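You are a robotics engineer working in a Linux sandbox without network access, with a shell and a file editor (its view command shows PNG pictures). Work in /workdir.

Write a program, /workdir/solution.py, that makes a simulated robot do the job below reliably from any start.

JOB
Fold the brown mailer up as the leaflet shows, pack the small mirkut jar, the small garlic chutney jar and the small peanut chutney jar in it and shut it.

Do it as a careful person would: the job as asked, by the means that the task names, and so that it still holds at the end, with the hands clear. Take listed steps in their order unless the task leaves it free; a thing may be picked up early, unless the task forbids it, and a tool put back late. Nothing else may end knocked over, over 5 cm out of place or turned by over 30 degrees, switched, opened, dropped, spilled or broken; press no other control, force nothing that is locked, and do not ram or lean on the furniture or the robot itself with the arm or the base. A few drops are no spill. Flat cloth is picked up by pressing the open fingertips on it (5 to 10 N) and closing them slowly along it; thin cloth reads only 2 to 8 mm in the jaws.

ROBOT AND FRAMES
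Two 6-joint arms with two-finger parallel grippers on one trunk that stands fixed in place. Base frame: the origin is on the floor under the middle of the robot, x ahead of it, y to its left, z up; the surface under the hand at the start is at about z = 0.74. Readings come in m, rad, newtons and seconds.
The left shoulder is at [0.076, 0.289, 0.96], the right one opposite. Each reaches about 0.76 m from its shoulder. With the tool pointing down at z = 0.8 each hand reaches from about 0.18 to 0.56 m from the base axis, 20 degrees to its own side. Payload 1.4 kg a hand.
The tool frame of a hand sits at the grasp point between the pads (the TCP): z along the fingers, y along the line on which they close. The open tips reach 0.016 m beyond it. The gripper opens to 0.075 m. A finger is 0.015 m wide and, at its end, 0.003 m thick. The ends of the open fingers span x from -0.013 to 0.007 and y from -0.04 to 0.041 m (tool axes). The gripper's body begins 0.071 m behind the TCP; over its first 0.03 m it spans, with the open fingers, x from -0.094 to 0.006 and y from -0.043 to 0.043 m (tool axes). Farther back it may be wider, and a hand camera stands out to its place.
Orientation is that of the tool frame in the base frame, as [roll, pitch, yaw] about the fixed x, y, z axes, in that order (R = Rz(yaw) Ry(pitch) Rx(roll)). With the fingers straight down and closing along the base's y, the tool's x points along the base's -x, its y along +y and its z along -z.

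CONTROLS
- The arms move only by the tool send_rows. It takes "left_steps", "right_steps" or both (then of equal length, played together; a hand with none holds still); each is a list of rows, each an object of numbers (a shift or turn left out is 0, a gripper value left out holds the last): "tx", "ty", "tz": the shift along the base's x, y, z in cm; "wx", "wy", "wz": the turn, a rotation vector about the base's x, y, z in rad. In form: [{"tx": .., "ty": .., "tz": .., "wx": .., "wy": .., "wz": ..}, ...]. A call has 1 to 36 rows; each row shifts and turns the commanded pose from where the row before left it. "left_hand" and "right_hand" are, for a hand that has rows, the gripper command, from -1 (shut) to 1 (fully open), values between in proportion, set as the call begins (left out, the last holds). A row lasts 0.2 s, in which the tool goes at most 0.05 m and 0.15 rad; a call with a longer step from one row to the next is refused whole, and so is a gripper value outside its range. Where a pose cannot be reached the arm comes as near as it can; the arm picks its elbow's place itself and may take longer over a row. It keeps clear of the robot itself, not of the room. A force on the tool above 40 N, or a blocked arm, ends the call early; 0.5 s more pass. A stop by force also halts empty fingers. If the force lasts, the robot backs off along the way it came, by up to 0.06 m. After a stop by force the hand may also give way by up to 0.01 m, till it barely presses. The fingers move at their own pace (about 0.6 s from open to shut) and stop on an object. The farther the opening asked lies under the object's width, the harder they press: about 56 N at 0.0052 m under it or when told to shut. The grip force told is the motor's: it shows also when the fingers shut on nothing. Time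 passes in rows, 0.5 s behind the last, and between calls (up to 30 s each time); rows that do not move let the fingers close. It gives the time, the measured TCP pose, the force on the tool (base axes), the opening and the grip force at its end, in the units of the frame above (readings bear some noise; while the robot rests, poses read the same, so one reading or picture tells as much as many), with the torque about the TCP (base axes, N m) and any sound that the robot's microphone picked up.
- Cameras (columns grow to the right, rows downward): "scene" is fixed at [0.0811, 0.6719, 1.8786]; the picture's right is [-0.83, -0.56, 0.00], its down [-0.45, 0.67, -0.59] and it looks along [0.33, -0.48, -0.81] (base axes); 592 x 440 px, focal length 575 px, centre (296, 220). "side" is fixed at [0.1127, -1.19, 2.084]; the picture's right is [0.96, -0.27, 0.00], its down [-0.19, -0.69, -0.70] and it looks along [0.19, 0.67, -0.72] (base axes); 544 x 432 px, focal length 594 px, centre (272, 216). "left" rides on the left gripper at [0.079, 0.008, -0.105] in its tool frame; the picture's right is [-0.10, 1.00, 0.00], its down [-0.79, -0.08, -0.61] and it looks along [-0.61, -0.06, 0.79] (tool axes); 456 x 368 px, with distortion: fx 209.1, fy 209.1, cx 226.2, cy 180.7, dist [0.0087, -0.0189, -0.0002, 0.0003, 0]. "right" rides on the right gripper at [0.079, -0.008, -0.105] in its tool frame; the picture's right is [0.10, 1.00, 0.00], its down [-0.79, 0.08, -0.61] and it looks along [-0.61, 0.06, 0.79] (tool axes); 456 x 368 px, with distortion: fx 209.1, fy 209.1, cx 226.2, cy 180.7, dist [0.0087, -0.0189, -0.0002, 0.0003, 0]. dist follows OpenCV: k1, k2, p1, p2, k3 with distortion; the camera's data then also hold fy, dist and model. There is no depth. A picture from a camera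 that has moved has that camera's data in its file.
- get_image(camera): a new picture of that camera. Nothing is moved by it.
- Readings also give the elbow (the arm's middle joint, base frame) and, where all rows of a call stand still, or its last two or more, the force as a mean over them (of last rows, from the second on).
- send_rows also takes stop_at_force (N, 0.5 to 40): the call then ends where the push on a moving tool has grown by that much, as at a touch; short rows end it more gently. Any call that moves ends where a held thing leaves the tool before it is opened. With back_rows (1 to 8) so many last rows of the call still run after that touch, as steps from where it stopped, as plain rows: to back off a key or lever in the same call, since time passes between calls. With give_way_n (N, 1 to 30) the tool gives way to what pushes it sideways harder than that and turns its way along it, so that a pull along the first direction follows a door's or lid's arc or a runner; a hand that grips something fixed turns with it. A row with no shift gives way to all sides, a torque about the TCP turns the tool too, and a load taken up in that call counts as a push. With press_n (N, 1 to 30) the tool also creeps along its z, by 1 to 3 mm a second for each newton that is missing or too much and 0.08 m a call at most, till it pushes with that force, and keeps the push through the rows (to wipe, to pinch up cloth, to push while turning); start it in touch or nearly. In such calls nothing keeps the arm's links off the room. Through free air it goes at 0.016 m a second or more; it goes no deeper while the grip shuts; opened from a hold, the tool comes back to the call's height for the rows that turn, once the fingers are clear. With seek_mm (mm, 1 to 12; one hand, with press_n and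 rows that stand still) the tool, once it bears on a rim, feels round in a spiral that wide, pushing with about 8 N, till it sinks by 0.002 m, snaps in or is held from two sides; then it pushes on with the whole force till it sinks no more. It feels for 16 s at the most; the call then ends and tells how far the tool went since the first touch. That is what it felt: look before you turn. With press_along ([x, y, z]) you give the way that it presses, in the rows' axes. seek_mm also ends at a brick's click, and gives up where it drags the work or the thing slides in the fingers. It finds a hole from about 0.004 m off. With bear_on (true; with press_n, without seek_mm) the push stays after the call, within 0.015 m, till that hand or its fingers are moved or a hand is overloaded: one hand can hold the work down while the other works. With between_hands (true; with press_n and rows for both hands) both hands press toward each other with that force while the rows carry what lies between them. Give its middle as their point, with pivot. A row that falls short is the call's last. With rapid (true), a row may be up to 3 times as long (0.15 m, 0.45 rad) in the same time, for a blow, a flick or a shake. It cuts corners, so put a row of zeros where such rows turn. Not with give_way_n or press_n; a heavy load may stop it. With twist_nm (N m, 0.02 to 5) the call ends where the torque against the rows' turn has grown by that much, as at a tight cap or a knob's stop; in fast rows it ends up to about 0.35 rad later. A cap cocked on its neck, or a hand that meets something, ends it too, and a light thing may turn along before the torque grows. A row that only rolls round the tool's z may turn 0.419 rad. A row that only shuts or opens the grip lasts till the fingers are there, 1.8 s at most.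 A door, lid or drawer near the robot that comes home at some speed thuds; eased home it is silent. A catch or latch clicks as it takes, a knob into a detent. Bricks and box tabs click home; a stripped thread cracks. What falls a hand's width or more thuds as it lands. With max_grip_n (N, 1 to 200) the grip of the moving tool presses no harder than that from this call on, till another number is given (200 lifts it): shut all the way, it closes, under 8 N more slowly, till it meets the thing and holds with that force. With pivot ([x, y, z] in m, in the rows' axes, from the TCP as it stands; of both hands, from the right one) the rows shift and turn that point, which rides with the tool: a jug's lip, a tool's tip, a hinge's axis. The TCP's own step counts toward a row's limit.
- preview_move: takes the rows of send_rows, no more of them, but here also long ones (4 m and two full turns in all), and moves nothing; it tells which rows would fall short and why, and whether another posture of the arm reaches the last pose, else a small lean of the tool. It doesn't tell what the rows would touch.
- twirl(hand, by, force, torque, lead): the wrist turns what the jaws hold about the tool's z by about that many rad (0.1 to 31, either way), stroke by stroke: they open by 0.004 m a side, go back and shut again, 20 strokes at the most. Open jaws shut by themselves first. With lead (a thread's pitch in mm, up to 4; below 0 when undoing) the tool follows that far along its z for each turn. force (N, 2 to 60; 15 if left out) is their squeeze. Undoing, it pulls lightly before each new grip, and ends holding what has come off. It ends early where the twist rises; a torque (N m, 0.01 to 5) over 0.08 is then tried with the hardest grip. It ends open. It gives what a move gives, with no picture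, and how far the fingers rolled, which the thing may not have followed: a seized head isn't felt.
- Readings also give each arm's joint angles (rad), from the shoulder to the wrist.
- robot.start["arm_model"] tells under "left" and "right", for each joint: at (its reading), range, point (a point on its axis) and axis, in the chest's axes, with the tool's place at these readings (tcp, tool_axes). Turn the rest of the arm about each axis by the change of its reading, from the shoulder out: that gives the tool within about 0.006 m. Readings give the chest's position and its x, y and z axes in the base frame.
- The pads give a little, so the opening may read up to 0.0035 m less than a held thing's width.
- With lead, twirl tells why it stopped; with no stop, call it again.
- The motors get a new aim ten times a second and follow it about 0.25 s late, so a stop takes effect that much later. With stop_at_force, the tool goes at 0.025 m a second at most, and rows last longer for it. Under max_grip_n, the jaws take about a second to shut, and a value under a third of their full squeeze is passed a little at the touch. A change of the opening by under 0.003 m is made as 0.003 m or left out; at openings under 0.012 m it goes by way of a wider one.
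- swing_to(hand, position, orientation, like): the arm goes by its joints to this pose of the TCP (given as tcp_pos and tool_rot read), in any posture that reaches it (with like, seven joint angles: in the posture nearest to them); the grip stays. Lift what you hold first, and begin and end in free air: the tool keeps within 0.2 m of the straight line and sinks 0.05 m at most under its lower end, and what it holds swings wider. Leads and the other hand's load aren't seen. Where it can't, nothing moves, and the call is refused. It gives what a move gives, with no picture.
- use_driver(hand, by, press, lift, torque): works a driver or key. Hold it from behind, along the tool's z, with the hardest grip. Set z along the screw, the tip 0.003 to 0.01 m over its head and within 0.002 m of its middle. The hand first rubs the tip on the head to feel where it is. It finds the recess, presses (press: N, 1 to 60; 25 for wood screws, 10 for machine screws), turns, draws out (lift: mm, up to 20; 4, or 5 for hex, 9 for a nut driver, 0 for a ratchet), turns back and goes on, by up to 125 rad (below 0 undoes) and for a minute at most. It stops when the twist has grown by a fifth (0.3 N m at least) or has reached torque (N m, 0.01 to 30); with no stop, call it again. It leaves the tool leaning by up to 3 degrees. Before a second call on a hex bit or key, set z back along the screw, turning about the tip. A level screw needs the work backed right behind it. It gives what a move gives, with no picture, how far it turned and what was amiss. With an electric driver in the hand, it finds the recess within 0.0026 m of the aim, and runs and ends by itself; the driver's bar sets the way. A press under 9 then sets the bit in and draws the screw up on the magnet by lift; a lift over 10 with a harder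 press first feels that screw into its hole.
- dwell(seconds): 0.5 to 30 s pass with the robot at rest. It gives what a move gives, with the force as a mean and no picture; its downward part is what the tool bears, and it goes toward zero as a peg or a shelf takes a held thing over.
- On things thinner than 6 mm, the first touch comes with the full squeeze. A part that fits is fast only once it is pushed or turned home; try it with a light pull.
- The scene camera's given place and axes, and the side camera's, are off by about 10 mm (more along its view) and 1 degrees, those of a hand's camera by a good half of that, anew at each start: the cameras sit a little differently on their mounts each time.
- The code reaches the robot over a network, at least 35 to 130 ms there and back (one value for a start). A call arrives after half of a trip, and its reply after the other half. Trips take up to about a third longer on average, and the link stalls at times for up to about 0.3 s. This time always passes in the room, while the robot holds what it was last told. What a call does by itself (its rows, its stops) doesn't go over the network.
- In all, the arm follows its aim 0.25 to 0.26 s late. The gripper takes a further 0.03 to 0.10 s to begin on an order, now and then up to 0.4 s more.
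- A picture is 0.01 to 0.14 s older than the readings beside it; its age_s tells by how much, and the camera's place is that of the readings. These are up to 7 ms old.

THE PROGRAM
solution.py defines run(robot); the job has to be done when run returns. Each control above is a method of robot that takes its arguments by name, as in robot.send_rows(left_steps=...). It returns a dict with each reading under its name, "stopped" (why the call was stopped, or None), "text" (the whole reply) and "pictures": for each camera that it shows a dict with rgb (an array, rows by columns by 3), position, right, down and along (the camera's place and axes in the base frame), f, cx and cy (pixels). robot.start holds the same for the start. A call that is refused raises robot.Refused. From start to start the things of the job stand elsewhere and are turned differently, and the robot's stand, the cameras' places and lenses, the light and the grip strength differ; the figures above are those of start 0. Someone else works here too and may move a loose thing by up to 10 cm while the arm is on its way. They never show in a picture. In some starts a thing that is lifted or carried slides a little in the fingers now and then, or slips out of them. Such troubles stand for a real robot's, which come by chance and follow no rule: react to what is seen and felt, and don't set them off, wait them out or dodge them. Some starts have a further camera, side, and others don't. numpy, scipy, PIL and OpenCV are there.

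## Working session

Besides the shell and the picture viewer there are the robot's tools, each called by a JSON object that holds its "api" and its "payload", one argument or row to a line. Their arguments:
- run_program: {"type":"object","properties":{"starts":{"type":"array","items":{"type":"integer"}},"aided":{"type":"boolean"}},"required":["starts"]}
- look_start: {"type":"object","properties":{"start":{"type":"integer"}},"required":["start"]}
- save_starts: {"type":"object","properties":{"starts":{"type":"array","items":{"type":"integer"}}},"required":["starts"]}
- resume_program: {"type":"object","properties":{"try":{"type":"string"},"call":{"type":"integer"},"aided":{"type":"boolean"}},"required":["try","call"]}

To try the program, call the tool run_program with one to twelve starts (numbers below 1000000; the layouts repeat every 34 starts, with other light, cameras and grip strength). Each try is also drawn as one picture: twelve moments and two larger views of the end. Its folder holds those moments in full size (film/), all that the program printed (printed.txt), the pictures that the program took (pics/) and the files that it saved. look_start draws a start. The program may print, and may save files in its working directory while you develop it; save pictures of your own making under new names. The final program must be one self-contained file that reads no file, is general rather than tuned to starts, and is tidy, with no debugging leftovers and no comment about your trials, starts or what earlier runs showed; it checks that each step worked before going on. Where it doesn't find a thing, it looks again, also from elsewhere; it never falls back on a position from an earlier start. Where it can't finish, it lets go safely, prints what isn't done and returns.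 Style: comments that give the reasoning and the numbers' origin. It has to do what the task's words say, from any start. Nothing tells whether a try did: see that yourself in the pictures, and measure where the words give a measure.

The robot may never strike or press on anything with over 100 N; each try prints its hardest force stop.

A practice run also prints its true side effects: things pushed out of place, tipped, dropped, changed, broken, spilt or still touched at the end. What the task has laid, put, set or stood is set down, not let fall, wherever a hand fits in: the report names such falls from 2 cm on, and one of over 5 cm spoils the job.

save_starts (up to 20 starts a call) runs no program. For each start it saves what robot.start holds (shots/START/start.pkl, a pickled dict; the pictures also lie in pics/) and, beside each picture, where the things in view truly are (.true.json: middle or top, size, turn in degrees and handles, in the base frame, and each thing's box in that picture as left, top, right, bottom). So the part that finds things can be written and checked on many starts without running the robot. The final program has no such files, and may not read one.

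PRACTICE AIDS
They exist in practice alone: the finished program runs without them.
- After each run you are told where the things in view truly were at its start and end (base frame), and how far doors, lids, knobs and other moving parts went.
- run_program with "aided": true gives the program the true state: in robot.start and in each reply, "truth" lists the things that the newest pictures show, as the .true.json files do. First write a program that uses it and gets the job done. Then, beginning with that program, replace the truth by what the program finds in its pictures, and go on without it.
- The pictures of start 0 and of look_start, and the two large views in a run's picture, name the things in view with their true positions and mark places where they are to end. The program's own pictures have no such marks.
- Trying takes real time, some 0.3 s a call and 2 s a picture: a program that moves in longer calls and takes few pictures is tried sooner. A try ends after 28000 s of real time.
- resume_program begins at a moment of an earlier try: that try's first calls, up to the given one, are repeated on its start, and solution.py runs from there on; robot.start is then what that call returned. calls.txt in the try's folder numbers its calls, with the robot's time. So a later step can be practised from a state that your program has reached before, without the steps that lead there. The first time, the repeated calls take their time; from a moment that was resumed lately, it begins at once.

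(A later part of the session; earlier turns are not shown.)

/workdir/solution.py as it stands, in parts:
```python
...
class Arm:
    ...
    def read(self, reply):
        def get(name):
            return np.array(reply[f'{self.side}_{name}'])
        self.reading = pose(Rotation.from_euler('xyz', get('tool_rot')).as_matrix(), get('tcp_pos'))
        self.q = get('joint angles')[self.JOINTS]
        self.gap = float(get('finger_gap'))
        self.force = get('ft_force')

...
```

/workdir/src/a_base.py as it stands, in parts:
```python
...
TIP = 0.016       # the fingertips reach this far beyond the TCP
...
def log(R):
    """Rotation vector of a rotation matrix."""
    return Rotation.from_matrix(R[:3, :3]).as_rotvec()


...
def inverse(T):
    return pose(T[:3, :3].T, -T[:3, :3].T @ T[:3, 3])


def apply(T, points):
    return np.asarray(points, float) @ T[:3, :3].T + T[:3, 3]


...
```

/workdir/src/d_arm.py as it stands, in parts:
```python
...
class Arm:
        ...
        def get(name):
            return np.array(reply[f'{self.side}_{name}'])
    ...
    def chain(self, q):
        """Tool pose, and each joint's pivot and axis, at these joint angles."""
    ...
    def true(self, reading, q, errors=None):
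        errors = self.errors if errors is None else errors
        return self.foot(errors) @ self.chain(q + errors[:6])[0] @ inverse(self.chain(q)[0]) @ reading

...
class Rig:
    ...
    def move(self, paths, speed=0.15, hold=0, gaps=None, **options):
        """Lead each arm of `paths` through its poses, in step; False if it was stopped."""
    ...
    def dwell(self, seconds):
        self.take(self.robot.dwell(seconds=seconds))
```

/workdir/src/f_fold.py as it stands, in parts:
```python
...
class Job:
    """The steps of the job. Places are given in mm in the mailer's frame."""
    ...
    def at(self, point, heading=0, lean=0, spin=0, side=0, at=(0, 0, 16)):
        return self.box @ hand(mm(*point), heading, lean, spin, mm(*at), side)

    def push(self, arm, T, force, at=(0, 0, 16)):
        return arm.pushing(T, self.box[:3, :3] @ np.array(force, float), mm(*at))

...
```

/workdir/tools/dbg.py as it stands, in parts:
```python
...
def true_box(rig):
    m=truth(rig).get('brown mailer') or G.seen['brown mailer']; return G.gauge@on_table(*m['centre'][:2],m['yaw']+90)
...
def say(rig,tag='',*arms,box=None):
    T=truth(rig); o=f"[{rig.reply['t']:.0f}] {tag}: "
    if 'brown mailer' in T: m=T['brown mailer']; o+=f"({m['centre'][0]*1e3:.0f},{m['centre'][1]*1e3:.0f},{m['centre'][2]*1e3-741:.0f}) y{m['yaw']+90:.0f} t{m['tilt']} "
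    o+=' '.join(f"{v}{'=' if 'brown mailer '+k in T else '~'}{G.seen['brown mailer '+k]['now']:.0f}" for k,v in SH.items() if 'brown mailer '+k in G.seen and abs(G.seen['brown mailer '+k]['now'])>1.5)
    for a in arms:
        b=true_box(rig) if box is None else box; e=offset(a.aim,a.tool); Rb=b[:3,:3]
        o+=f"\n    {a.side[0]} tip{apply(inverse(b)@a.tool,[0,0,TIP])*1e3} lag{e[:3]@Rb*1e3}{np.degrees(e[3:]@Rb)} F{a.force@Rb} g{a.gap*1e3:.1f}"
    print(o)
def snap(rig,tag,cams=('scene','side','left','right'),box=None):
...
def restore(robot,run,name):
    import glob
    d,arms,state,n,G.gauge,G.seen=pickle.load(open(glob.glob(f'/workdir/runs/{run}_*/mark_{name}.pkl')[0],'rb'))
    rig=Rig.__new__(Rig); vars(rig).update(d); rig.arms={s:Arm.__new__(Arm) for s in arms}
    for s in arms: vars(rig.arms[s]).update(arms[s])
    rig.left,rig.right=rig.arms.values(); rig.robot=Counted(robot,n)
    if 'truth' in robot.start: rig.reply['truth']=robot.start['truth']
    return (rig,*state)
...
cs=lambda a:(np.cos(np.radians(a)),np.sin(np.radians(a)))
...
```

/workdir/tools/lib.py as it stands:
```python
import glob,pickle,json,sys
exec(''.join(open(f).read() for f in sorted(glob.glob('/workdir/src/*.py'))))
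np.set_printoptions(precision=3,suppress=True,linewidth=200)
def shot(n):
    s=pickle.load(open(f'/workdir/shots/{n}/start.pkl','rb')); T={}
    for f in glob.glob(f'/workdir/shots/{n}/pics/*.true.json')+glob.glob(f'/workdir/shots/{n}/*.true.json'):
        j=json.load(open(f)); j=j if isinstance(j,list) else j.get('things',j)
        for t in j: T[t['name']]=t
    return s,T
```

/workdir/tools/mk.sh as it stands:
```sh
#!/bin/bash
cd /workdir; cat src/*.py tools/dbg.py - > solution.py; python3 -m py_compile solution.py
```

```bash
cd /workdir; cat src/c_view.py; cat runs/039_start0/printed.txt; ls runs | tail -15; ls runs/039_start0
```

```text
# ---------------------------------------------------------------- pictures

def sample(image, uv):
    """Bilinear samples of an image; NaN outside it."""
    grid = uv.reshape(-1, uv.shape[-2], 2).astype('f')
    values = cv2.remap(image, grid[..., 0], grid[..., 1], cv2.INTER_LINEAR,
                       borderMode=cv2.BORDER_CONSTANT, borderValue=(np.nan,) * 3)
    return values.reshape(uv.shape[:-1] + image.shape[2:])


def given_pose(picture):
    axes = np.column_stack([picture['right'], picture['down'], picture['along']])
    return pose(Rotation.from_matrix(axes).as_matrix(), picture['position'])


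def peak(response, positions, width):
    """Strength and sub-sample position of each row's highest peak."""
    top = response.max(1)
    near = np.abs(np.arange(response.shape[1]) - response.argmax(1)[:, None]) < width
    weight = np.maximum(response - 0.5 * top[:, None], 0) * near
    return top, (weight * positions).sum(1) / (weight.sum(1) + 1e-9)


class View:
    """A picture with the best known pose of its camera."""

    def __init__(self, picture, T):
        self.picture, self.T = picture, T
        self.rgb = cv2.GaussianBlur(picture['rgb'].astype('f'), (0, 0), 0.7)
        red, green, _ = cv2.split(self.rgb)
        # Red less green over brightness hardly depends on the light: about +0.1 on the
        # card, -0.1 on the table and 0 on the robot, the tray and the walls.
        self.warmth = (red - green) / (self.rgb.sum(-1) + 15)

    def project(self, points, T=None):
        cam = self.picture
        v = apply(inverse(self.T if T is None else T), points)
        depth = np.maximum(v[..., 2], 1e-4)
        a, b = v[..., 0] / depth, v[..., 1] / depth
        if 'dist' in cam:
            k1, k2, p1, p2, k3 = cam['dist']
            r = np.minimum(a * a + b * b, 2.5)  # the lens model holds inside the picture only
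            g = 1 + r * (k1 + r * (k2 + r * k3))
            a, b = a * g + 2 * p1 * a * b + p2 * (r + 2 * a * a), b * g + p1 * (r + 2 * b * b) + 2 * p2 * a * b
        uv = np.stack([cam['cx'] + cam['f'] * a, cam['cy'] + cam.get('fy', cam['f']) * b], -1)
        return np.clip(uv, -5000, 5000)

    def rays(self, uv):
        cam = self.picture
        K = np.array([[cam['f'], 0, cam['cx']], [0, cam.get('fy', cam['f']), cam['cy']], [0, 0, 1]], float)
        flat = cv2.undistortPoints(np.array(uv, float).reshape(-1, 1, 2), K,
                                   np.array(cam.get('dist', [0] * 5), float))[:, 0]
        return unit(np.c_[flat, np.ones(len(flat))]) @ self.T[:3, :3].T

    def on_level(self, uv, z):
        """Where the rays through these pixels meet the level z."""
        rays = self.rays(uv)
        return self.T[:3, 3] + rays * ((z - self.T[2, 3]) / rays[:, 2])[:, None]

    def across(self, points, tangents, outward, T=None):
        """Pixels of edge points, and unit pixel normals that point to the outward side."""
        uv = self.project(points, T)
        t = self.project(points + 1e-4 * tangents, T) - uv
        n = np.c_[t[:, 1], -t[:, 0]] / (np.linalg.norm(t, axis=1)[:, None] + 1e-12)
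        return uv, n * np.sign(((self.project(points + 1e-4 * outward, T) - uv) * n).sum(1))[:, None]


def search_blank(view, yaws=range(-180, 180, 4)):
    """Pose of the flat blank in one picture and the share of it that matched.

    The picture is drawn as a map of the table, and the die-cut is slid over that map:
    it should cover card, with table all round it.
    """
    cell, half = 0.005, 66  # 0.33 m either way holds the blank and its margin
    xs, ys = np.arange(-0.1, 1.1, cell), np.arange(-0.6, 0.85, cell)
    ground = np.stack(np.broadcast_arrays(xs[None], ys[:, None], TABLE), -1)
    warmth = np.nan_to_num(sample(view.warmth, view.project(ground)))
    card = (ramp(warmth, 0.03, 0.06) * ramp(warmth, 0.20, 0.16)).astype('f')  # redder is wood
    table = ramp(warmth, -0.015, -0.045).astype('f')
    best = (-np.inf, None)
    for yaw in yaws:
        inside = np.zeros((2 * half + 1,) * 2, 'f')
        for panel in PANELS.values():
            corners = (panel.outline @ turn(Z, yaw).T)[:, :2] / cell + half
            cv2.fillPoly(inside, [np.round(corners * 16).astype('i')], 1, shift=4)
        margin = cv2.dilate(inside, np.ones((9, 9))) - inside
        score = (cv2.filter2D(card, -1, inside - 1.5 * margin, borderType=cv2.BORDER_CONSTANT)
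                 + cv2.filter2D(table, -1, margin - 1.5 * inside, borderType=cv2.BORDER_CONSTANT))
        score /= inside.sum() + margin.sum()
        j, i = np.unravel_index(score.argmax(), score.shape)
        if score[j, i] > best[0]:
            best = (score[j, i], on_table(xs[i], ys[j], yaw))
    return best[1], best[0]


def sight_blank(view, box, T, reaches=(12, 8, 5, 3, 3)):
    """Camera pose from the flat blank's outline, beginning at T.

    Returns the pose and the square root of its information matrix, or None if too
    little of the outline fits. reaches: how many pixels each round searches.
    """
    points, normals = apply(box, EDGE_POINTS), EDGE_NORMALS @ box[:3, :3].T
    # A near edge ends at the card's underside, a far edge at its upper side.
    points[:, 2] -= CARD / 2 * np.sign(((T[:3, 3] - points) * normals).sum(1))
    first, slack = T, np.diag(1 / np.r_[[0.02] * 3, [0.06] * 3] ** 2)
    for reach in reaches:
        uv, n = view.across(points, np.cross(Z, normals), normals, T)
        s = np.arange(-reach - 3, reach + 3.1, 0.5)
        v = sample(view.warmth, uv[:, None] + s[:, None] * n[:, None])
        step = np.where((v[:, :-12] > 0.04) & (v[:, 12:] < -0.02), v[:, 4:-8] - v[:, 8:-4], 0)
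        strength, shift = peak(np.nan_to_num(step), s[6:-6], 5)
        ok = strength > 0.025
        if ok.sum() < 70:
            return None
        found = uv + shift[:, None] * n
        for _ in range(4):
            def misses(x):
                return ((view.project(points[ok], nudged(T, x)) - found[ok]) * n[ok]).sum(1)
            r = misses(np.zeros(6))
            J, w = jacobian(misses, np.zeros(6), r), 1 / (1 + (5 * r / reach) ** 2)
            information = J.T @ (J * w[:, None]) + slack
            T = nudged(T, -np.linalg.solve(information, J.T @ (w * r) + slack @ offset(T, first)))
    if np.mean(np.abs(r) < 1) < 0.75:
        return None
    # Edges are good to about 0.6 px; the joints' play adds some 0.3 mm and 2 mrad.
    spread = 0.36 * np.linalg.inv(information) + np.diag(np.r_[[3e-4] * 3, [2e-3] * 3] ** 2)
    return T, np.linalg.cholesky(np.linalg.inv(spread)).T


def finger_outline():
    """Points, tangents and outward directions of the open fingers' outline (tool frame),
    as the hand's camera sees it: up the pad's slanted edge, over the tip, down the back."""
    corners = np.array([mm(-38.1, 0, -30), mm(-5.9, 0, 16), mm(7.3, 0, 16),
                        mm(7.3, 2.7, 16), mm(7.3, 7.4, -11), mm(7.3, 16.9, -34)]) + MAX_GAP / 2 * Y
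    rows = []
    for s in (1, -1):
        c = corners * [1, s, 1]
        for a, b, n, out in zip(c, c[1:], (12, 3, 2, 8, 12), (-s * Y, -s * Y, Z, s * Y, s * Y)):
            rows += [(a + t * (b - a), unit(b - a), out) for t in np.linspace(0, 1, n + 2)[1:-1]]
    return [np.array(column) for column in zip(*rows)]


def sight_fingers(pictures, mount):
    """The camera's pose on the tool, from the dark open fingers in its own pictures.

    The mean of several pictures blurs all but the fingers. mount is the given pose,
    which is good to about 5 mm and half a degree.
    """
    view = View(pictures[0], mount)
    points, tangents, outward = finger_outline()
    mean = np.mean([p['rgb'] for p in pictures], 0).astype('f')
    light = np.log(cv2.GaussianBlur(mean, (0, 0), 0.6).max(-1) + 10)
    soft = cv2.GaussianBlur(light, (0, 0), 1.0)
    shifts = np.stack(np.meshgrid(*[np.arange(-27, 28, 1.5)] * 2), -1).reshape(-1, 1, 2)
    best = (-np.inf, None)
    for closer in np.arange(-0.015, 0.016, 0.003):
        uv, n = view.across(points, tangents, outward, mount @ pose(p=closer * Z))
        contrast = sample(soft, shifts + uv + 2.5 * n) - sample(soft, shifts + uv - 2.5 * n)
        score = np.nansum(np.clip(contrast, -0.3, 0.4), 1)
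        if score.max() > best[0]:
            sideways = -shifts[score.argmax(), 0] * (0.125 - closer) / view.picture['f']  # fingers at 0.125 m
            best = (score.max(), np.r_[mount[:3, :3] @ np.r_[sideways, closer], 0, 0, 0])
    x = best[1]
    for reach in (5, 3, 2):
        uv, n = view.across(points, tangents, outward, nudged(mount, x))
        s = np.arange(-reach - 1, reach + 1.1, 0.25)
        v = np.exp(sample(light, uv[:, None] + s[:, None] * n[:, None]))
        strength, shift = peak(np.nan_to_num((v[:, 8:] - v[:, :-8]) / v.mean(1)[:, None]), s[4:-4], 6)
        found, ok = uv + shift[:, None] * n, strength > 0.15
        x = least_squares(lambda x: np.r_[((view.project(points, nudged(mount, x)) - found) * n).sum(1) * ok / 0.4,
                                          x / np.r_[[0.005] * 3, [0.008] * 3]],
                          x, loss='soft_l1', x_scale=1e-3).x
    return nudged(mount, x)


[196] ready: (384,116,0) y7 t0 F=76 B=66 rfe=76 lfe=75 rbe=79 lbe=79 L~6
    l tip[ 2.2 52.9  2.3] lag[-58.4  12.4 -40.6][ 1.6 12.6 -0.3] F[-2.9  5.  26.9] g0.0
    r tip[  -3.1 -217.9    5.3] lag[-0.1  2.3 -8.3][ 0.1  0.5 -0.1] F[-1.6 -2.6  2.7] g49.8
[199] a14: (384,116,0) y7 t0 F=76 B=66 rfe=76 lfe=75 rbe=79 lbe=79 rO=6 rT=21 rI=19 L~6
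    r tip[   0.8 -183.3   49.8] lag[ 3.6 26.6  6.6][ 5.5 -0.8  0.5] F[ 3.8 -3.5  0.7] g50.1
[200] a25: (384,116,0) y7 t0 F=76 B=66 rfe=76 lfe=75 rbe=79 lbe=79 rO=19 rT=24 rI=16 L~6
[201] a37: (384,116,0) y7 t0 F=76 B=66 rfe=76 lfe=75 rbe=79 lbe=79 rO=27 rT=20 rI=13 L~6
[202] a50: (384,116,0) y7 t0 F=76 B=66 rfe=76 lfe=75 rbe=79 lbe=79 rO=36 rT=20 rI=13 L~6
[203] a70: (384,116,0) y7 t0 F=76 B=66 rfe=78 lfe=75 rbe~79 lbe=79 rO=56 rT=20 rI=13 L~6
[204] a90: (384,116,0) y7 t0 F=73 B=66 rfe=85 lfe=75 rbe~79 lbe=79 rO=78 rT=19 rI=12 L~6
[206] psi: (384,116,0) y7 t0 F=73 B=66 rfe=95 lfe=75 rbe=95 lbe=79 rO=92 rT=23 rI=15 L~6
    r tip[ -4.2 -40.7 123.1] lag[ 0.7  4.8 -5.9][0.2 0.3 0.2] F[-1.9 -3.2  1.4] g49.8
[209] free: (384,116,0) y7 t0 F=73 B=66 rfe~95 lfe=75 rbe~95 lbe=79 rO~92 rT=9 rI=6 L=6
[211] in: (384,116,0) y7 t0 F=73 B=66 rfe=83 lfe=75 rbe=81 lbe=79 rO=72 rT=13 rI=8 L~6
[213] 75 106: (384,116,0) y7 t0 F=73 B=66 rfe=92 lfe=75 rbe=92 lbe=79 rO=91 rT=16 rI=9 L~6
    r tip[  -2.4 -119.9  102.3] lag[-0.7  7.5 -1.2][0.8 0.4 0.3] F[-1.3 -2.9 -0.2] g74.7
[214] 52 88: (384,116,0) y7 t0 F=72 B=66 rfe=112 lfe=75 rbe=107 lbe=79 rO=97 rT=32 rI=18 L~6
    r tip[ -3.2 -97.3  91.6] lag[-0.5  7.7 -6.6][0.9 0.8 0.3] F[-1.3 -4.3  1. ] g74.7
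[215] 46 70: (384,116,0) y7 t0 F=71 B=66 rfe=117 lfe=75 rbe=113 lbe=79 rO=98 rT=55 rI=21 L~6
    r tip[ -3.8 -89.   76.4] lag[-0.6  5.3 -7.6][0.5 0.7 0.3] F[ 0.5 -4.2  1.7] g74.7
[215] 48 52: (384,116,0) y7 t0 F=71 B=66 rfe=118 lfe=75 rbe=113 lbe=79 rO=97 rT=56 rI=41 L~6
    r tip[ -2.8 -85.3  64.4] lag[ -2.   -0.  -12.3][-0.5  1.  -0.1] F[-6.1 -7.3  3.1] g74.7
[217] 54 40: (384,116,0) y7 t0 F=70 B=66 rfe=107 lfe=75 rbe=104 lbe=79 rO=94 rT=48 rI=63 L~6
    r tip[ -1.8 -71.   55.4] lag[ -5.7  -7.5 -15.2][-1.9  1.7 -0.3] F[-1.5 -2.4  3.6] g49.5
   extra {'stopped in row 4 (right hand)': 'the held thing left the tool; the commanded pose is now the measured one'}
   STOP stopped in row 4 (right hand): the held thing left the tool; the commanded pose is now the measured one
[219] 68 30: (385,118,0) y7 t0 F=69 B=66 rfe=90 lfe=75 rbe=90 lbe=79 rO=89 rT=36 rI=97 L~6
    r tip[  1.  -81.2  51.7] lag[0. 0. 0.][0. 0. 0.] F[0.6 0.6 0.4] g36.0
[221] 82 25: (385,124,0) y8 t0 F=69 B=66 rfe=89 lfe=75 rbe=89 lbe=79 rO=89 rT=31 rI=110 L~6
    r tip[  3.3 -80.3  50.1] lag[-10.6 -11.1 -24.8][-2.7  2.8  0.2] F[-1.4 -0.1  9.7] g25.5
[223] shut: (385,124,0) y8 t0 F=70 B=66 rfe=89 lfe=75 rbe=89 lbe=79 rO=89 rT=30 rI=111 L~6
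    r tip[  3.4 -80.6  50.2] lag[-10.7 -13.7 -24.9][-3.1  2.8  0.2] F[-0.6  0.8  9.3] g25.2
   extra {'right hand out of reach, approached as far as the arm can': "row 1 (row 1: the arm can't take that pose from this posture; short by 0.0 m and 0.07 rad)"}
[225] open: (386,126,0) y8 t0 F=70 B=66 rfe=89 lfe=75 rbe=89 lbe=79 rO=88 rT=33 rI=98 L~6
[227] done: (380,115,0) y5 t0 F=70 B=66 rfe=80 lfe=75 rbe=79 lbe=79 rO=67 rT=32 rI=76 L=5
== right call 148
026_start0
027_start0
028_start0
029_start0
030_start0
031_start0
032_start0
033_start0
034_start0
035_start0
036_start0
037_start0
038_start0
039_start0
040_start0
calls.txt
film
film.png
log.pkl
mark_right.pkl
pics
printed.txt
snap_00_psi.pkl
snap_01_free.pkl
snap_02_down.pkl
snap_03_shut.pkl
snap_04_done.pkl
solution.py
```

```bash
cd /workdir; python3 tools/sheet.py 039 scene,side,right all 3 1500; cat tools/sheet.py; cat runs/039_start0/calls.txt | tail -5; python3 -c "
import json;d=json.load(open('shots/0/pics/000_scene.true.json'));
for t in (d if isinstance(d,list) else d.get('things',d)): print(t)" | cut -c1-400
```

```text
"sheet.py RUN cams [idx range] : contact sheet of snaps -> v/s.png ; cam may be 'scene:zoom' (crop about box)"
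import sys,glob,pickle,cv2,numpy as np
run=sorted(glob.glob(f'/workdir/runs/{sys.argv[1]}*'))[-1] if sys.argv[1]!='last' else sorted(glob.glob('/workdir/runs/*'))[-1]
cams=sys.argv[2].split(','); fs=sorted(glob.glob(run+'/snap_*.pkl'))
if len(sys.argv)>3 and sys.argv[3]!='all': fs=[fs[i] for i in eval('np.r_['+sys.argv[3]+']') if i<len(fs)]
cols=int(sys.argv[4]) if len(sys.argv)>4 else 4
W=int(sys.argv[5]) if len(sys.argv)>5 else 400
H=int(W*0.8); tiles=[]; c0=np.array([.4,.1,.77])
for f in fs:
    d=pickle.load(open(f,'rb'))
    for t in d['last'].get('truth',[]):
        if t['name']=='brown mailer': c0=np.array(t['centre'])+[0,0,.04]
    if 'centre' in d: c0=d['centre']
    for c in cams:
        if c not in d['pics']: continue
        p=d['pics'][c]; im=p['rgb'][:,:,::-1]
        if c in('scene','side'):
            v=c0-p['position']; z=v@p['along']; u=p['cx']+p['f']*(v@p['right'])/z; w=p['cy']+p['f']*(v@p['down'])/z
            k=W/(p['f']*0.52/z); im=cv2.warpAffine(np.ascontiguousarray(im),np.array([[k,0,W/2-k*u],[0,k,H/2-k*w]]),(W,H),flags=cv2.INTER_CUBIC)
        else: im=cv2.resize(im[::-1,::-1],(W,H),interpolation=cv2.INTER_CUBIC)
        im=np.ascontiguousarray(im); cv2.putText(im,f.split('snap_')[1][:-4]+' '+c,(3,13),0,0.45,(0,255,255),1,cv2.LINE_AA); tiles.append(im)
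while len(tiles)%cols: tiles.append(np.zeros_like(tiles[0]))
cv2.imwrite('/workdir/v/s.png',np.vstack([np.hstack(tiles[i:i+cols]) for i in range(0,len(tiles),cols)]))
144 224.6 s send_rows
145 227.1 s send_rows
146 227.1 s get_image
147 227.2 s get_image
148 227.3 s get_image
{'name': 'brown mailer', 'centre': [0.384, 0.118, 0.741], 'size': [0.196, 0.113, 0.003], 'yaw': -84.0, 'tilt': 0, 'foot_top_z': [0.74, 0.743], 'box': [283, 230, 368, 319]}
{'name': 'small mirkut jar', 'centre': [0.551, -0.104, 0.766], 'size': [0.047, 0.047, 0.044], 'yaw': -152.0, 'tilt': 0, 'foot_top_z': [0.744, 0.788], 'box': [309, 157, 329, 181]}
{'name': 'brown mailer inside', 'top': [0.388, 0.118, 0.743], 'size': [0.152, 0.086], 'yaw': -84.0}
{'name': 'small garlic chutney jar', 'centre': [0.563, -0.185, 0.766], 'size': [0.047, 0.047, 0.044], 'yaw': -152.0, 'tilt': 0, 'foot_top_z': [0.744, 0.788], 'box': [323, 135, 342, 159]}
{'name': 'small peanut chutney jar', 'centre': [0.575, -0.266, 0.766], 'size': [0.047, 0.047, 0.044], 'yaw': -152.0, 'tilt': 0, 'foot_top_z': [0.744, 0.788]}
{'name': 'brown mailer front wall', 'centre': [0.295, 0.108, 0.741], 'moves': 'turns', 'axis': [-0.11, 0.99, 0.0], 'pivot': [0.328, 0.112, 0.741], 'now': 0.0, 'shut_open': [90.0, 0.0], 'box': [330, 250, 394, 332]}
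{'name': 'brown mailer right front ear', 'centre': [0.309, -0.011, 0.741], 'handles': [[0.315, -0.03, 0.741]], 'moves': 'turns', 'axis': [-0.99, -0.11, 0.0], 'pivot': [0.304, 0.014, 0.741], 'now': -0.0, 'shut_open': [90.0, 0.0], 'box': [369, 235, 397, 262]}
{'name': 'brown mailer right outer wall', 'centre': [0.398, -0.014, 0.741], 'moves': 'turns', 'axis': [-0.99, -0.11, 0.0], 'pivot': [0.395, 0.02, 0.741], 'now': -0.0, 'shut_open': [90.0, 0.0], 'box': [324, 216, 380, 249]}
{'name': 'brown mailer left front ear', 'centre': [0.283, 0.228, 0.741], 'handles': [[0.285, 0.247, 0.741]], 'moves': 'turns', 'axis': [0.99, 0.11, 0.0], 'pivot': [0.284, 0.202, 0.741], 'now': -0.0, 'shut_open': [90.0, 0.0], 'box': [321, 318, 357, 348]}
{'name': 'brown mailer right wall top', 'centre': [0.402, -0.05, 0.741], 'moves': 'turns', 'axis': [-0.99, -0.11, 0.0], 'pivot': [0.402, -0.047, 0.741], 'now': 0.0, 'shut_open': [90.0, 0.0], 'box': [364, 220, 380, 227]}
{'name': 'brown mailer back wall', 'centre': [0.474, 0.127, 0.741], 'moves': 'turns', 'axis': [0.11, -0.99, 0.0], 'pivot': [0.44, 0.124, 0.741], 'now': -0.0, 'shut_open': [90.0, 0.0], 'box': [257, 220, 323, 295]}
{'name': 'brown mailer left outer wall', 'centre': [0.37, 0.249, 0.741], 'moves': 'turns', 'axis': [0.99, 0.11, 0.0], 'pivot': [0.374, 0.215, 0.741], 'now': -0.0, 'shut_open': [90.0, 0.0], 'box': [267, 296, 329, 345]}
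{'name': 'brown mailer right back ear', 'centre': [0.485, 0.008, 0.741], 'handles': [[0.483, -0.012, 0.741]], 'moves': 'turns', 'axis': [-0.99, -0.11, 0.0], 'pivot': [0.484, 0.033, 0.741], 'now': 0.0, 'shut_open': [90.0, 0.0], 'box': [299, 207, 331, 230]}
{'name': 'rice tin', 'centre': [0.365, -0.585, 0.762], 'size': [0.1, 0.1, 0.045], 'yaw': -90.0, 'tilt': 0, 'foot_top_z': [0.74, 0.785], 'box': [451, 70, 491, 106]}
{'name': 'brown mailer right inner wall', 'centre': [0.406, -0.086, 0.741], 'handles': [[0.409, -0.111, 0.741]], 'moves': 'turns', 'axis': [-0.99, -0.11, 0.0], 'pivot': [0.402, -0.053, 0.741], 'now': 0.0, 'shut_open': [90.0, 0.0], 'box': [340, 201, 389, 225]}
{'name': 'brown mailer left wall top', 'centre': [0.366, 0.286, 0.741], 'moves': 'turns', 'axis': [0.99, 0.11, 0.0], 'pivot': [0.366, 0.282, 0.741], 'now': 0.0, 'shut_open': [90.0, 0.0], 'box': [267, 322, 313, 347]}
```

View /workdir/v/s.png

```text
read_image /workdir/v/s.png failed: ret.returncode=1, ret.stderr=b'convert: the picture is 4500x6000 pixels; each side may be at most 4096\n'
```

```bash
cd /workdir; python3 tools/sheet.py 039 scene,side,right 1,2,3,4 3 460
```

```text
(no output)
```

View /workdir/v/s.png

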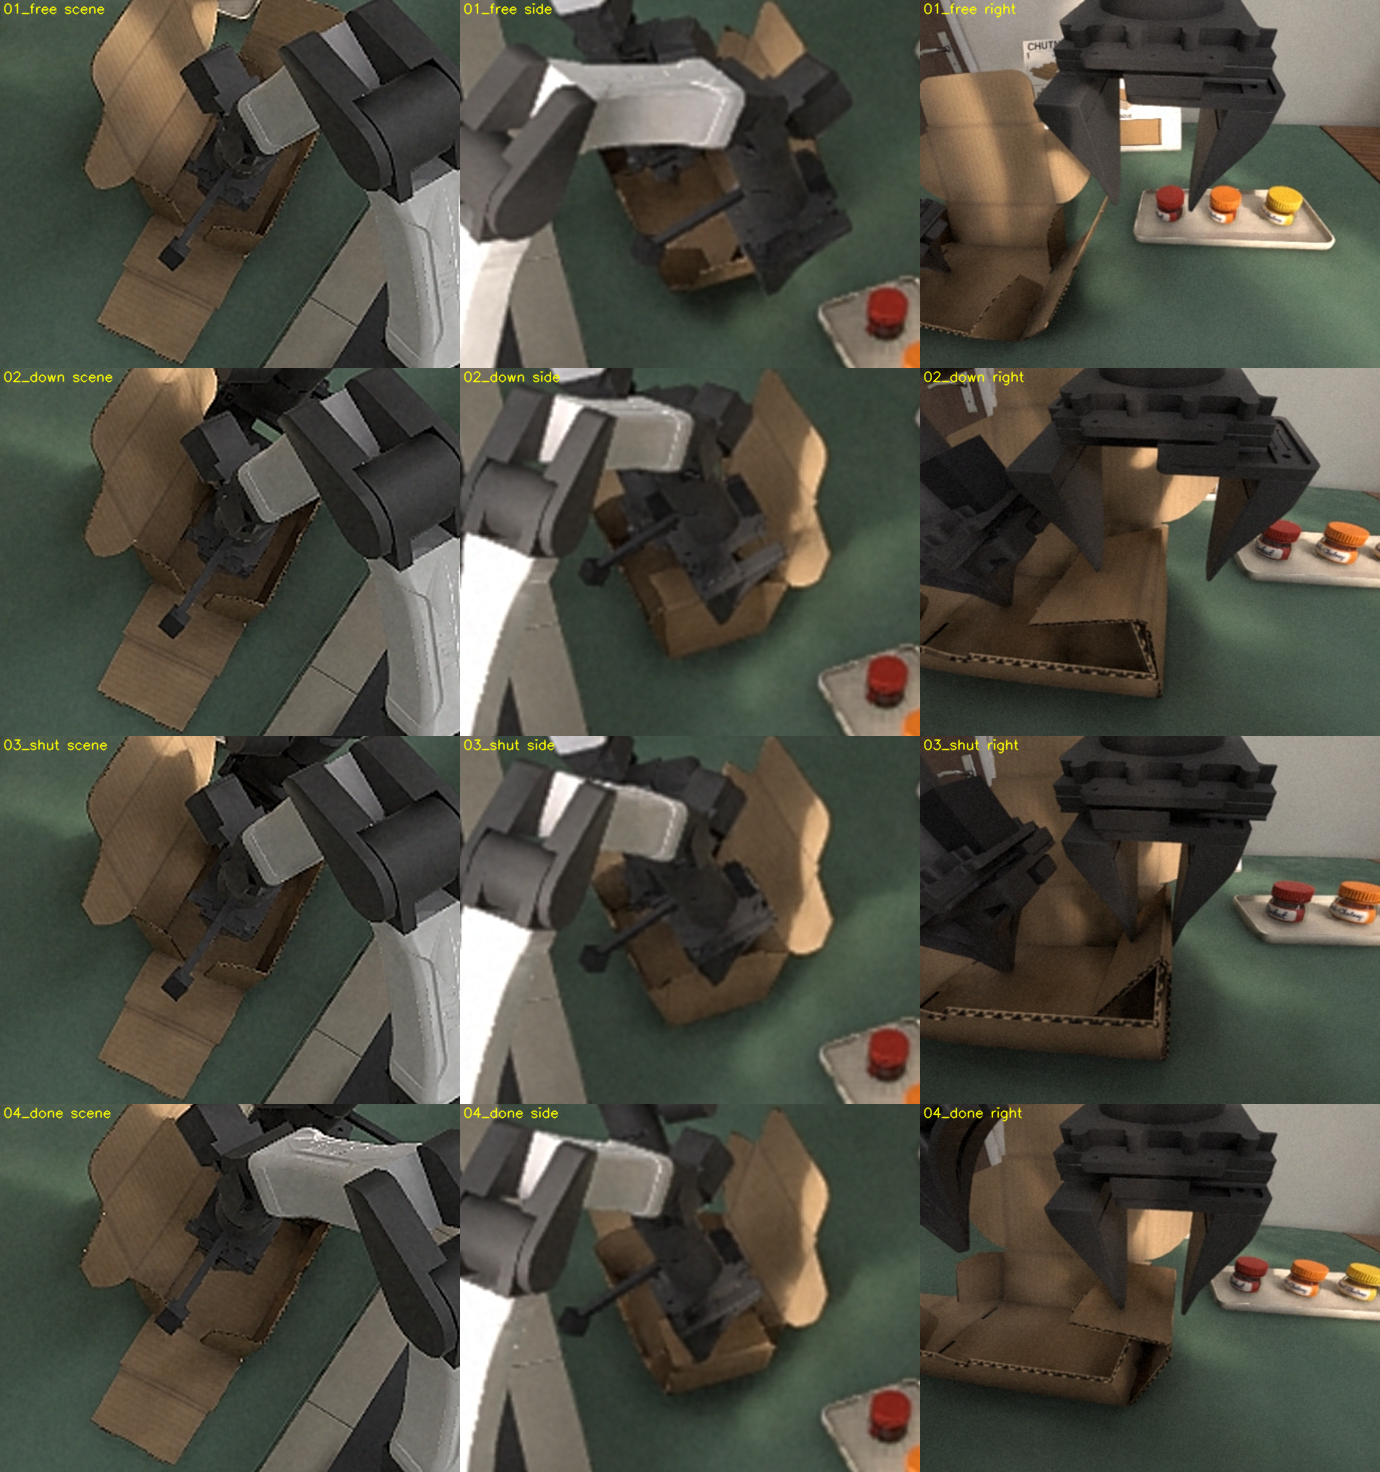

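```bash
cd /workdir
tools/mk.sh <<'E'
def run(robot):
    rig,box=restore(robot,'030','front'); L,R=rig.left,rig.right
    job=Job(rig,true_box(rig)); pad=(0,15,16)
    def P(a,f,r=52,lean=10,clear=0):
        c,s=cs(a)
        return job.push(R,job.at((-56.5-r*c-(1.5+clear)*s,-50,1.5+r*s-(1.5+clear)*c),0,lean,90,28,pad),(f*s,0,f*c),pad)
    def go(f,a=150):
        rig.move({R:[P(85,0,lean=0,clear=8),P(100,2,lean=0),P(125,4,lean=5),P(a,f)]},speed=.1,hold=2); say(rig,f'push {f}',R,box=job.box)
    def free(tag):
        rig.move({R:[P(125,0,lean=5),P(100,0,lean=0),P(80,0,lean=0,clear=12)]},speed=.1,hold=2); say(rig,'   set '+tag)
    rig.move({R:P(80,0,lean=0,clear=12)},speed=.1)
    go(6); free('6N')
    go(12); free('12N')
    go(18); snap(rig,'18',('scene','side')); free('18N')
    go(12); rig.dwell(15); say(rig,'held'); free('dwell15')
    go(12); rig.move({R:[]},hold=72); say(rig,'held'); free('rows15')
    rig.dwell(20); say(rig,'after 20 s free')
    rig.move({R:[]},hold=72); say(rig,'after 15 s rows')
E
```

```text
(no output)
```

{"api": "resume_program", "payload": {
  "try": "030_start0",
  "call": 36,
  "aided": true
}}

```text
start 0: the program ran to its end; ended at 147 s after 19 calls; force stops 0; side effects: gift box is still touched; gift box front is still touched; picture: runs/041_start0/film.png
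truly, at the start (base frame, m): brown mailer middle [0.384, 0.118, 0.741], turned -84.0 degrees; small mirkut jar middle [0.551, -0.104, 0.766], turned -152.0 degrees; brown mailer inside top [0.388, 0.118, 0.743], turned -84.0 degrees; small garlic chutney jar middle [0.563, -0.185, 0.766], turned -152.0 degrees; small peanut chutney jar middle [0.575, -0.266, 0.766], turned -152.0 degrees; brown mailer front wall middle [0.295, 0.108, 0.741], turned to 0.0 degrees (shut 90.0, open 0.0); brown mailer right front ear middle [0.309, -0.011, 0.741], turned to -0.0 degrees (shut 90.0, open 0.0); brown mailer right outer wall middle [0.398, -0.014, 0.741], turned to -0.0 degrees (shut 90.0, open 0.0); brown mailer left front ear middle [0.283, 0.228, 0.741], turned to -0.0 degrees (shut 90.0, open 0.0); brown mailer right wall top middle [0.402, -0.05, 0.741], turned to 0.0 degrees (shut 90.0, open 0.0); brown mailer back wall middle [0.474, 0.127, 0.741], turned to -0.0 degrees (shut 90.0, open 0.0); brown mailer left outer wall middle [0.37, 0.249, 0.741], turned to -0.0 degrees (shut 90.0, open 0.0); brown mailer right back ear middle [0.485, 0.008, 0.741], turned to 0.0 degrees (shut 90.0, open 0.0); rice tin middle [0.365, -0.585, 0.762], turned -90.0 degrees; brown mailer right inner wall middle [0.406, -0.086, 0.741], turned to 0.0 degrees (shut 90.0, open 0.0); brown mailer left wall top middle [0.366, 0.286, 0.741], turned to 0.0 degrees (shut 90.0, open 0.0)
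truly, at the end (base frame, m): brown mailer middle [0.388, 0.116, 0.741], turned -84.0 degrees; small mirkut jar middle [0.551, -0.104, 0.766], turned -152.0 degrees; brown mailer inside top [0.392, 0.117, 0.743], turned -84.0 degrees; small garlic chutney jar middle [0.563, -0.185, 0.766], turned -152.0 degrees; small peanut chutney jar middle [0.575, -0.266, 0.766], turned -152.0 degrees; brown mailer front wall middle [0.315, 0.108, 0.77], turned to 59.5 degrees (shut 90.0, open 0.0); brown mailer right front ear middle [0.328, -0.011, 0.769], turned to -0.6 degrees (shut 90.0, open 0.0); brown mailer back wall middle [0.476, 0.126, 0.753], turned to 20.7 degrees (shut 90.0, open 0.0); brown mailer left outer wall middle [0.374, 0.247, 0.742], turned to 0.3 degrees (shut 90.0, open 0.0); brown mailer right outer wall middle [0.402, -0.015, 0.742], turned to 0.0 degrees (shut 90.0, open 0.0); brown mailer left back ear middle [0.461, 0.245, 0.753], turned to 0.1 degrees (shut 90.0, open 0.0); brown mailer left front ear middle [0.303, 0.228, 0.769], turned to -0.6 degrees (shut 90.0, open 0.0); brown mailer right wall top middle [0.406, -0.052, 0.742], turned to -0.0 degrees (shut 90.0, open 0.0); brown mailer left wall top middle [0.37, 0.284, 0.742], turned to -0.0 degrees (shut 90.0, open 0.0); brown mailer lid middle [0.558, 0.134, 0.785], turned to 0.2 degrees (shut 90.0, open 0.0); brown mailer right back ear middle [0.487, 0.006, 0.753], turned to 0.1 degrees (shut 90.0, open 0.0)
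truly, parts that move: brown mailer front wall turns from 90 (shut) to 0 (open) degrees: 0 at the start, 0 to 76.1 on the way, 59.5 at the end; brown mailer right front ear turns from 90 (shut) to 0 (open) degrees: -0 at the start, -0.6 to -0 on the way, -0.6 at the end; brown mailer right outer wall turns from 90 (shut) to 0 (open) degrees: -0 at the start, -0 to -0 on the way, 0 at the end; brown mailer left front ear turns from 90 (shut) to 0 (open) degrees: -0 at the start, -0.6 to -0 on the way, -0.6 at the end; brown mailer right wall top turns from 90 (shut) to 0 (open) degrees: 0 at the start, 0 to 0 on the way, -0 at the end; brown mailer back wall turns from 90 (shut) to 0 (open) degrees: -0 at the start, -0 to 20.8 on the way, 20.7 at the end; brown mailer left outer wall turns from 90 (shut) to 0 (open) degrees: -0 at the start, -0 to 0.3 on the way, 0.3 at the end; brown mailer right back ear turns from 90 (shut) to 0 (open) degrees: 0 at the start, 0 to 0.1 on the way, 0.1 at the end
[56] push 6: (388,117,0) y6 t0 F=62 B=21
    r tip[ 12.2 -61.4  22.5] lag[ 0.1 -2.3 -3.5][-0.5 -0.2 -0.2] F[-1.2 -1.3 -0.2] g30.6
[58]    set 6N: (388,117,0) y6 t0 F=61 B=21
[61] push 12: (388,117,0) y6 t0 F=61 B=21
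    r tip[ 20.5 -77.3  10.2] lag[ 0.9 -0.9 -3.1][-0.3  0.2 -0. ] F[-7.2 -5.1  1.1] g30.6
[64]    set 12N: (388,117,0) y6 t0 F=60 B=21
[66] push 18: (388,117,0) y6 t0 F=60 B=21
    r tip[ 26.3 -84.9   9.6] lag[  3.2  -7.9 -13.8][-1.5 -0.5 -0.3] F[-4.  -0.2  5.9] g30.6
[69]    set 18N: (388,117,0) y6 t0 F=59 B=21
[72] push 12: (388,117,0) y6 t0 F=60 B=21
    r tip[ 19.8 -77.2  10.3] lag[ 1.6 -1.  -3.2][-0.5  0.  -0.1] F[-0.2 -0.4  2.2] g30.6
[88] held: (388,117,0) y6 t0 F=60 B=21
[90]    set dwell15: (388,116,0) y6 t0 F=59 B=21
[93] push 12: (388,116,0) y6 t0 F=60 B=21
    r tip[ 18.6 -77.4  10.2] lag[ 2.7 -0.9 -3.2][-0.2 -0.4 -0. ] F[-0.1  0.4  1.9] g30.6
[108] held: (388,116,0) y6 t0 F=60 B=21
[111]    set rows15: (388,116,0) y6 t0 F=60 B=21
[132] after 20 s free: (388,116,0) y6 t0 F=60 B=21
[147] after 15 s rows: (388,116,0) y6 t0 F=60 B=21
```

```bash
cd /workdir; python3 - <<'E'
s=open('solution.py').read()
s=s.replace("    rig.move({R:P(80,0,lean=0,clear=12)},speed=.1)\n","    rig.move({R:[P(72,0,r=95,lean=0,clear=8),P(72,0,lean=0,clear=8)]},speed=.1)\n").replace("P(80,0,lean=0,clear=12)]},speed=.1,hold=2)","P(75,0,lean=0,clear=5)]},speed=.1,hold=2)")
open('solution.py','w').write(s)
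E
```

```text
(no output)
```

{"api": "resume_program", "payload": {
  "try": "030_start0",
  "call": 36,
  "aided": true
}}

```text
start 0: the program ran to its end; ended at 148 s after 19 calls; force stops 0; side effects: gift box is still touched; picture: runs/042_start0/film.png
truly, at the start (base frame, m): brown mailer middle [0.384, 0.118, 0.741], turned -84.0 degrees; small mirkut jar middle [0.551, -0.104, 0.766], turned -152.0 degrees; brown mailer inside top [0.388, 0.118, 0.743], turned -84.0 degrees; small garlic chutney jar middle [0.563, -0.185, 0.766], turned -152.0 degrees; small peanut chutney jar middle [0.575, -0.266, 0.766], turned -152.0 degrees; brown mailer front wall middle [0.295, 0.108, 0.741], turned to 0.0 degrees (shut 90.0, open 0.0); brown mailer right front ear middle [0.309, -0.011, 0.741], turned to -0.0 degrees (shut 90.0, open 0.0); brown mailer right outer wall middle [0.398, -0.014, 0.741], turned to -0.0 degrees (shut 90.0, open 0.0); brown mailer left front ear middle [0.283, 0.228, 0.741], turned to -0.0 degrees (shut 90.0, open 0.0); brown mailer right wall top middle [0.402, -0.05, 0.741], turned to 0.0 degrees (shut 90.0, open 0.0); brown mailer back wall middle [0.474, 0.127, 0.741], turned to -0.0 degrees (shut 90.0, open 0.0); brown mailer left outer wall middle [0.37, 0.249, 0.741], turned to -0.0 degrees (shut 90.0, open 0.0); brown mailer right back ear middle [0.485, 0.008, 0.741], turned to 0.0 degrees (shut 90.0, open 0.0); rice tin middle [0.365, -0.585, 0.762], turned -90.0 degrees; brown mailer right inner wall middle [0.406, -0.086, 0.741], turned to 0.0 degrees (shut 90.0, open 0.0); brown mailer left wall top middle [0.366, 0.286, 0.741], turned to 0.0 degrees (shut 90.0, open 0.0)
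truly, at the end (base frame, m): brown mailer middle [0.388, 0.116, 0.741], turned -84.0 degrees; small mirkut jar middle [0.551, -0.104, 0.766], turned -152.0 degrees; brown mailer inside top [0.392, 0.117, 0.743], turned -84.0 degrees; small garlic chutney jar middle [0.563, -0.185, 0.766], turned -152.0 degrees; small peanut chutney jar middle [0.575, -0.266, 0.766], turned -152.0 degrees; brown mailer front wall middle [0.332, 0.11, 0.775], turned to 89.9 degrees (shut 90.0, open 0.0); brown mailer right front ear middle [0.335, -0.008, 0.774], turned to -22.6 degrees (shut 90.0, open 0.0); brown mailer back wall middle [0.476, 0.126, 0.753], turned to 20.7 degrees (shut 90.0, open 0.0); brown mailer left outer wall middle [0.374, 0.247, 0.741], turned to 0.0 degrees (shut 90.0, open 0.0); brown mailer right outer wall middle [0.403, -0.015, 0.741], turned to 0.0 degrees (shut 90.0, open 0.0); brown mailer left back ear middle [0.461, 0.245, 0.753], turned to 0.1 degrees (shut 90.0, open 0.0); brown mailer left front ear middle [0.31, 0.226, 0.774], turned to -22.6 degrees (shut 90.0, open 0.0); brown mailer right wall top middle [0.407, -0.052, 0.742], turned to 0.0 degrees (shut 90.0, open 0.0); brown mailer left wall top middle [0.37, 0.284, 0.742], turned to 0.0 degrees (shut 90.0, open 0.0); brown mailer lid middle [0.558, 0.135, 0.785], turned to 0.2 degrees (shut 90.0, open 0.0); brown mailer right back ear middle [0.487, 0.006, 0.753], turned to 0.1 degrees (shut 90.0, open 0.0)
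truly, parts that move: brown mailer front wall turns from 90 (shut) to 0 (open) degrees: 0 at the start, 0 to 150.7 on the way, 89.9 at the end; brown mailer right front ear turns from 90 (shut) to 0 (open) degrees: -0 at the start, -43.4 to -0 on the way, -22.6 at the end; brown mailer right outer wall turns from 90 (shut) to 0 (open) degrees: -0 at the start, -0 to -0 on the way, 0 at the end; brown mailer left front ear turns from 90 (shut) to 0 (open) degrees: -0 at the start, -43.4 to -0 on the way, -22.6 at the end; brown mailer right wall top turns from 90 (shut) to 0 (open) degrees: 0 at the start, 0 to 0 on the way, 0 at the end; brown mailer back wall turns from 90 (shut) to 0 (open) degrees: -0 at the start, -0 to 20.8 on the way, 20.7 at the end; brown mailer left outer wall turns from 90 (shut) to 0 (open) degrees: -0 at the start, -0 to 0.3 on the way, 0 at the end; brown mailer right back ear turns from 90 (shut) to 0 (open) degrees: 0 at the start, 0 to 0.1 on the way, 0.1 at the end
[56] push 6: (388,117,0) y6 t0 F=140 B=21 rfe=-11 lfe=-11
    r tip[  0.1 -51.6  39.1] lag[ 11.5 -11.7 -20. ][-2.4 -2.7 -0.8] F[-2.4 -1.1  8.5] g30.6
[59]    set 6N: (388,117,0) y6 t0 F=79 B=21
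[61] push 12: (388,117,0) y6 t0 F=143 B=21 rfe=-18 lfe=-18
    r tip[  1.9 -52.2  36.9] lag[ 18.3 -24.7 -29.5][-5.4 -4.1 -1.9] F[-4.6  0.  10.7] g30.9
[64]    set 12N: (388,117,0) y6 t0 F=82 B=21 rfe=-5 lfe=-5
[67] push 18: (388,117,0) y6 t0 F=149 B=21 rfe=-32 lfe=-32
    r tip[  6.7 -52.6  33.9] lag[ 21.6 -38.5 -37.6][-7.7 -4.1 -3.1] F[-8.1  1.  15. ] g30.9
[70]    set 18N: (388,117,0) y6 t0 F=85 B=21 rfe=-17 lfe=-17
[72] push 12: (388,117,0) y6 t0 F=149 B=21 rfe=-35 lfe=-35
    r tip[  5.3 -50.7  34. ] lag[ 15.1 -26.2 -26.5][-5.4 -2.9 -2.3] F[-3.9  0.7 11.2] g30.9
[88] held: (388,117,0) y6 t0 F=150 B=21 rfe=-41 lfe=-41
[90]    set dwell15: (388,116,0) y6 t0 F=89 B=21 rfe=-20 lfe=-20
[93] push 12: (388,116,0) y6 t0 F=149 B=21 rfe=-36 lfe=-36
    r tip[  6.2 -52.3  34.8] lag[ 14.3 -24.6 -27.3][-5.2 -2.8 -1.8] F[-5.  -0.9 10.2] g30.9
[109] held: (388,116,0) y6 t0 F=151 B=21 rfe=-43 lfe=-43
[111]    set rows15: (388,116,0) y6 t0 F=90 B=21 rfe=-23 lfe=-23
[132] after 20 s free: (388,116,0) y6 t0 F=90 B=21 rfe=-23 lfe=-23
[148] after 15 s rows: (388,116,0) y6 t0 F=90 B=21 rfe=-23 lfe=-23
```

```bash
cd /workdir
head -22 runs/040_start0/calls.txt; ls runs/040_start0/film; python3 - <<'E'
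import pickle,numpy as np
exec(open('tools/off.py').read())
box,fixed,c=pickle.load(open('cache/cal0.pkl','rb'))
for s,a in rig.arms.items(): a.errors=c[s][0]
for e in pickle.load(open('runs/040_start0/log.pkl','rb'))[:26]:
    a=rig.arms[e[0]]
    if e[0]=='right':
        f=lambda q: apply(inverse(box)@a.true(a.chain(q)[0],q),[0,0,TIP])*1e3
        print(e[0],f(e[1]),f(e[2]),e[3])
E
```

```text
1 3.9 s send_rows
2 5.1 s send_rows
3 6.1 s send_rows
4 9.6 s send_rows
5 15.9 s send_rows
6 18.3 s send_rows
7 21.2 s send_rows
8 24.1 s send_rows
9 25.3 s send_rows
10 27.8 s send_rows
11 30.0 s send_rows
12 32.2 s send_rows
13 34.2 s send_rows
14 35.4 s send_rows
15 38.3 s send_rows
16 39.5 s send_rows
17 40.9 s send_rows
18 61.5 s dwell
19 63.7 s send_rows
20 67.4 s send_rows
21 70.3 s send_rows
22 71.9 s send_rows
00_0s.png
01_16s.png
02_28s.png
03_40s.png
04_67s.png
05_81s.png
06_108s.png
07_122s.png
08_137s.png
09_153s.png
10_171s.png
11_192s.png
right [-108.1  -45.    52.4] [-107.9  -45.2   53.8] [1.1 2.8 1.4]
right [-106.1  -45.    12.4] [-106.3  -44.1   14. ] [-0.5  0.6  1.8]
right [-106.1  -45.     4.4] [-106.1  -44.     6.9] [0.6 0.1 1.1]
right [-101.8  -52.    -7.2] [-104.8  -45.8    3.3] [-3.  -1.2  5. ]
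right [ 17.4 -38.2 117.7] [-71.4 -48.8  79. ] [-12.3  -1.7   2.1]
right [-112.3  -45.    20.3] [-112.5  -43.9   23. ] [ 3.6  5.9 -2.8]
right [-47.  -33.8  39.6] [-90.5 -47.2  13.8] [-8.2 -4.   0. ]
right [  1.6 -36.6 146.5] [ -9.9 -38.5 139.5] [-7.1 -7.7 -1.4]
right [-16.8 -45.  125.7] [-21.5 -43.8 124.1] [0.7 5.9 0.2]
right [-26.7 -45.  118.8] [-31.3 -45.2 113.5] [ 0.1 -0.8  0.2]
right [-35.8 -45.   88. ] [-30.6 -44.7  95. ] [-5.2 -4.   0.7]
right [-50.9 -45.   31.5] [-44.7 -43.9  42.9] [ 0.5 -0.2  2.2]
right [-39. -50.  45.] [-48.9 -52.4  39.2] [ 3.   4.  -1.2]
right [  5.5 -56.7  20.6] [-31.8 -53.1  21.3] [-1.4  2.7  2.4]
right [-40.1 -50.  101.3] [-41.2 -52.  100.2] [-0.3 -1.  -1.1]
right [   7.7 -162.8   13. ] [  10.  -164.2   14.2] [-2.2 -0.3  2.5]
right [  -9.3 -183.   -48.8] [   6.7 -163.3    0.2] [-1.4 -3.7 16.9]
```

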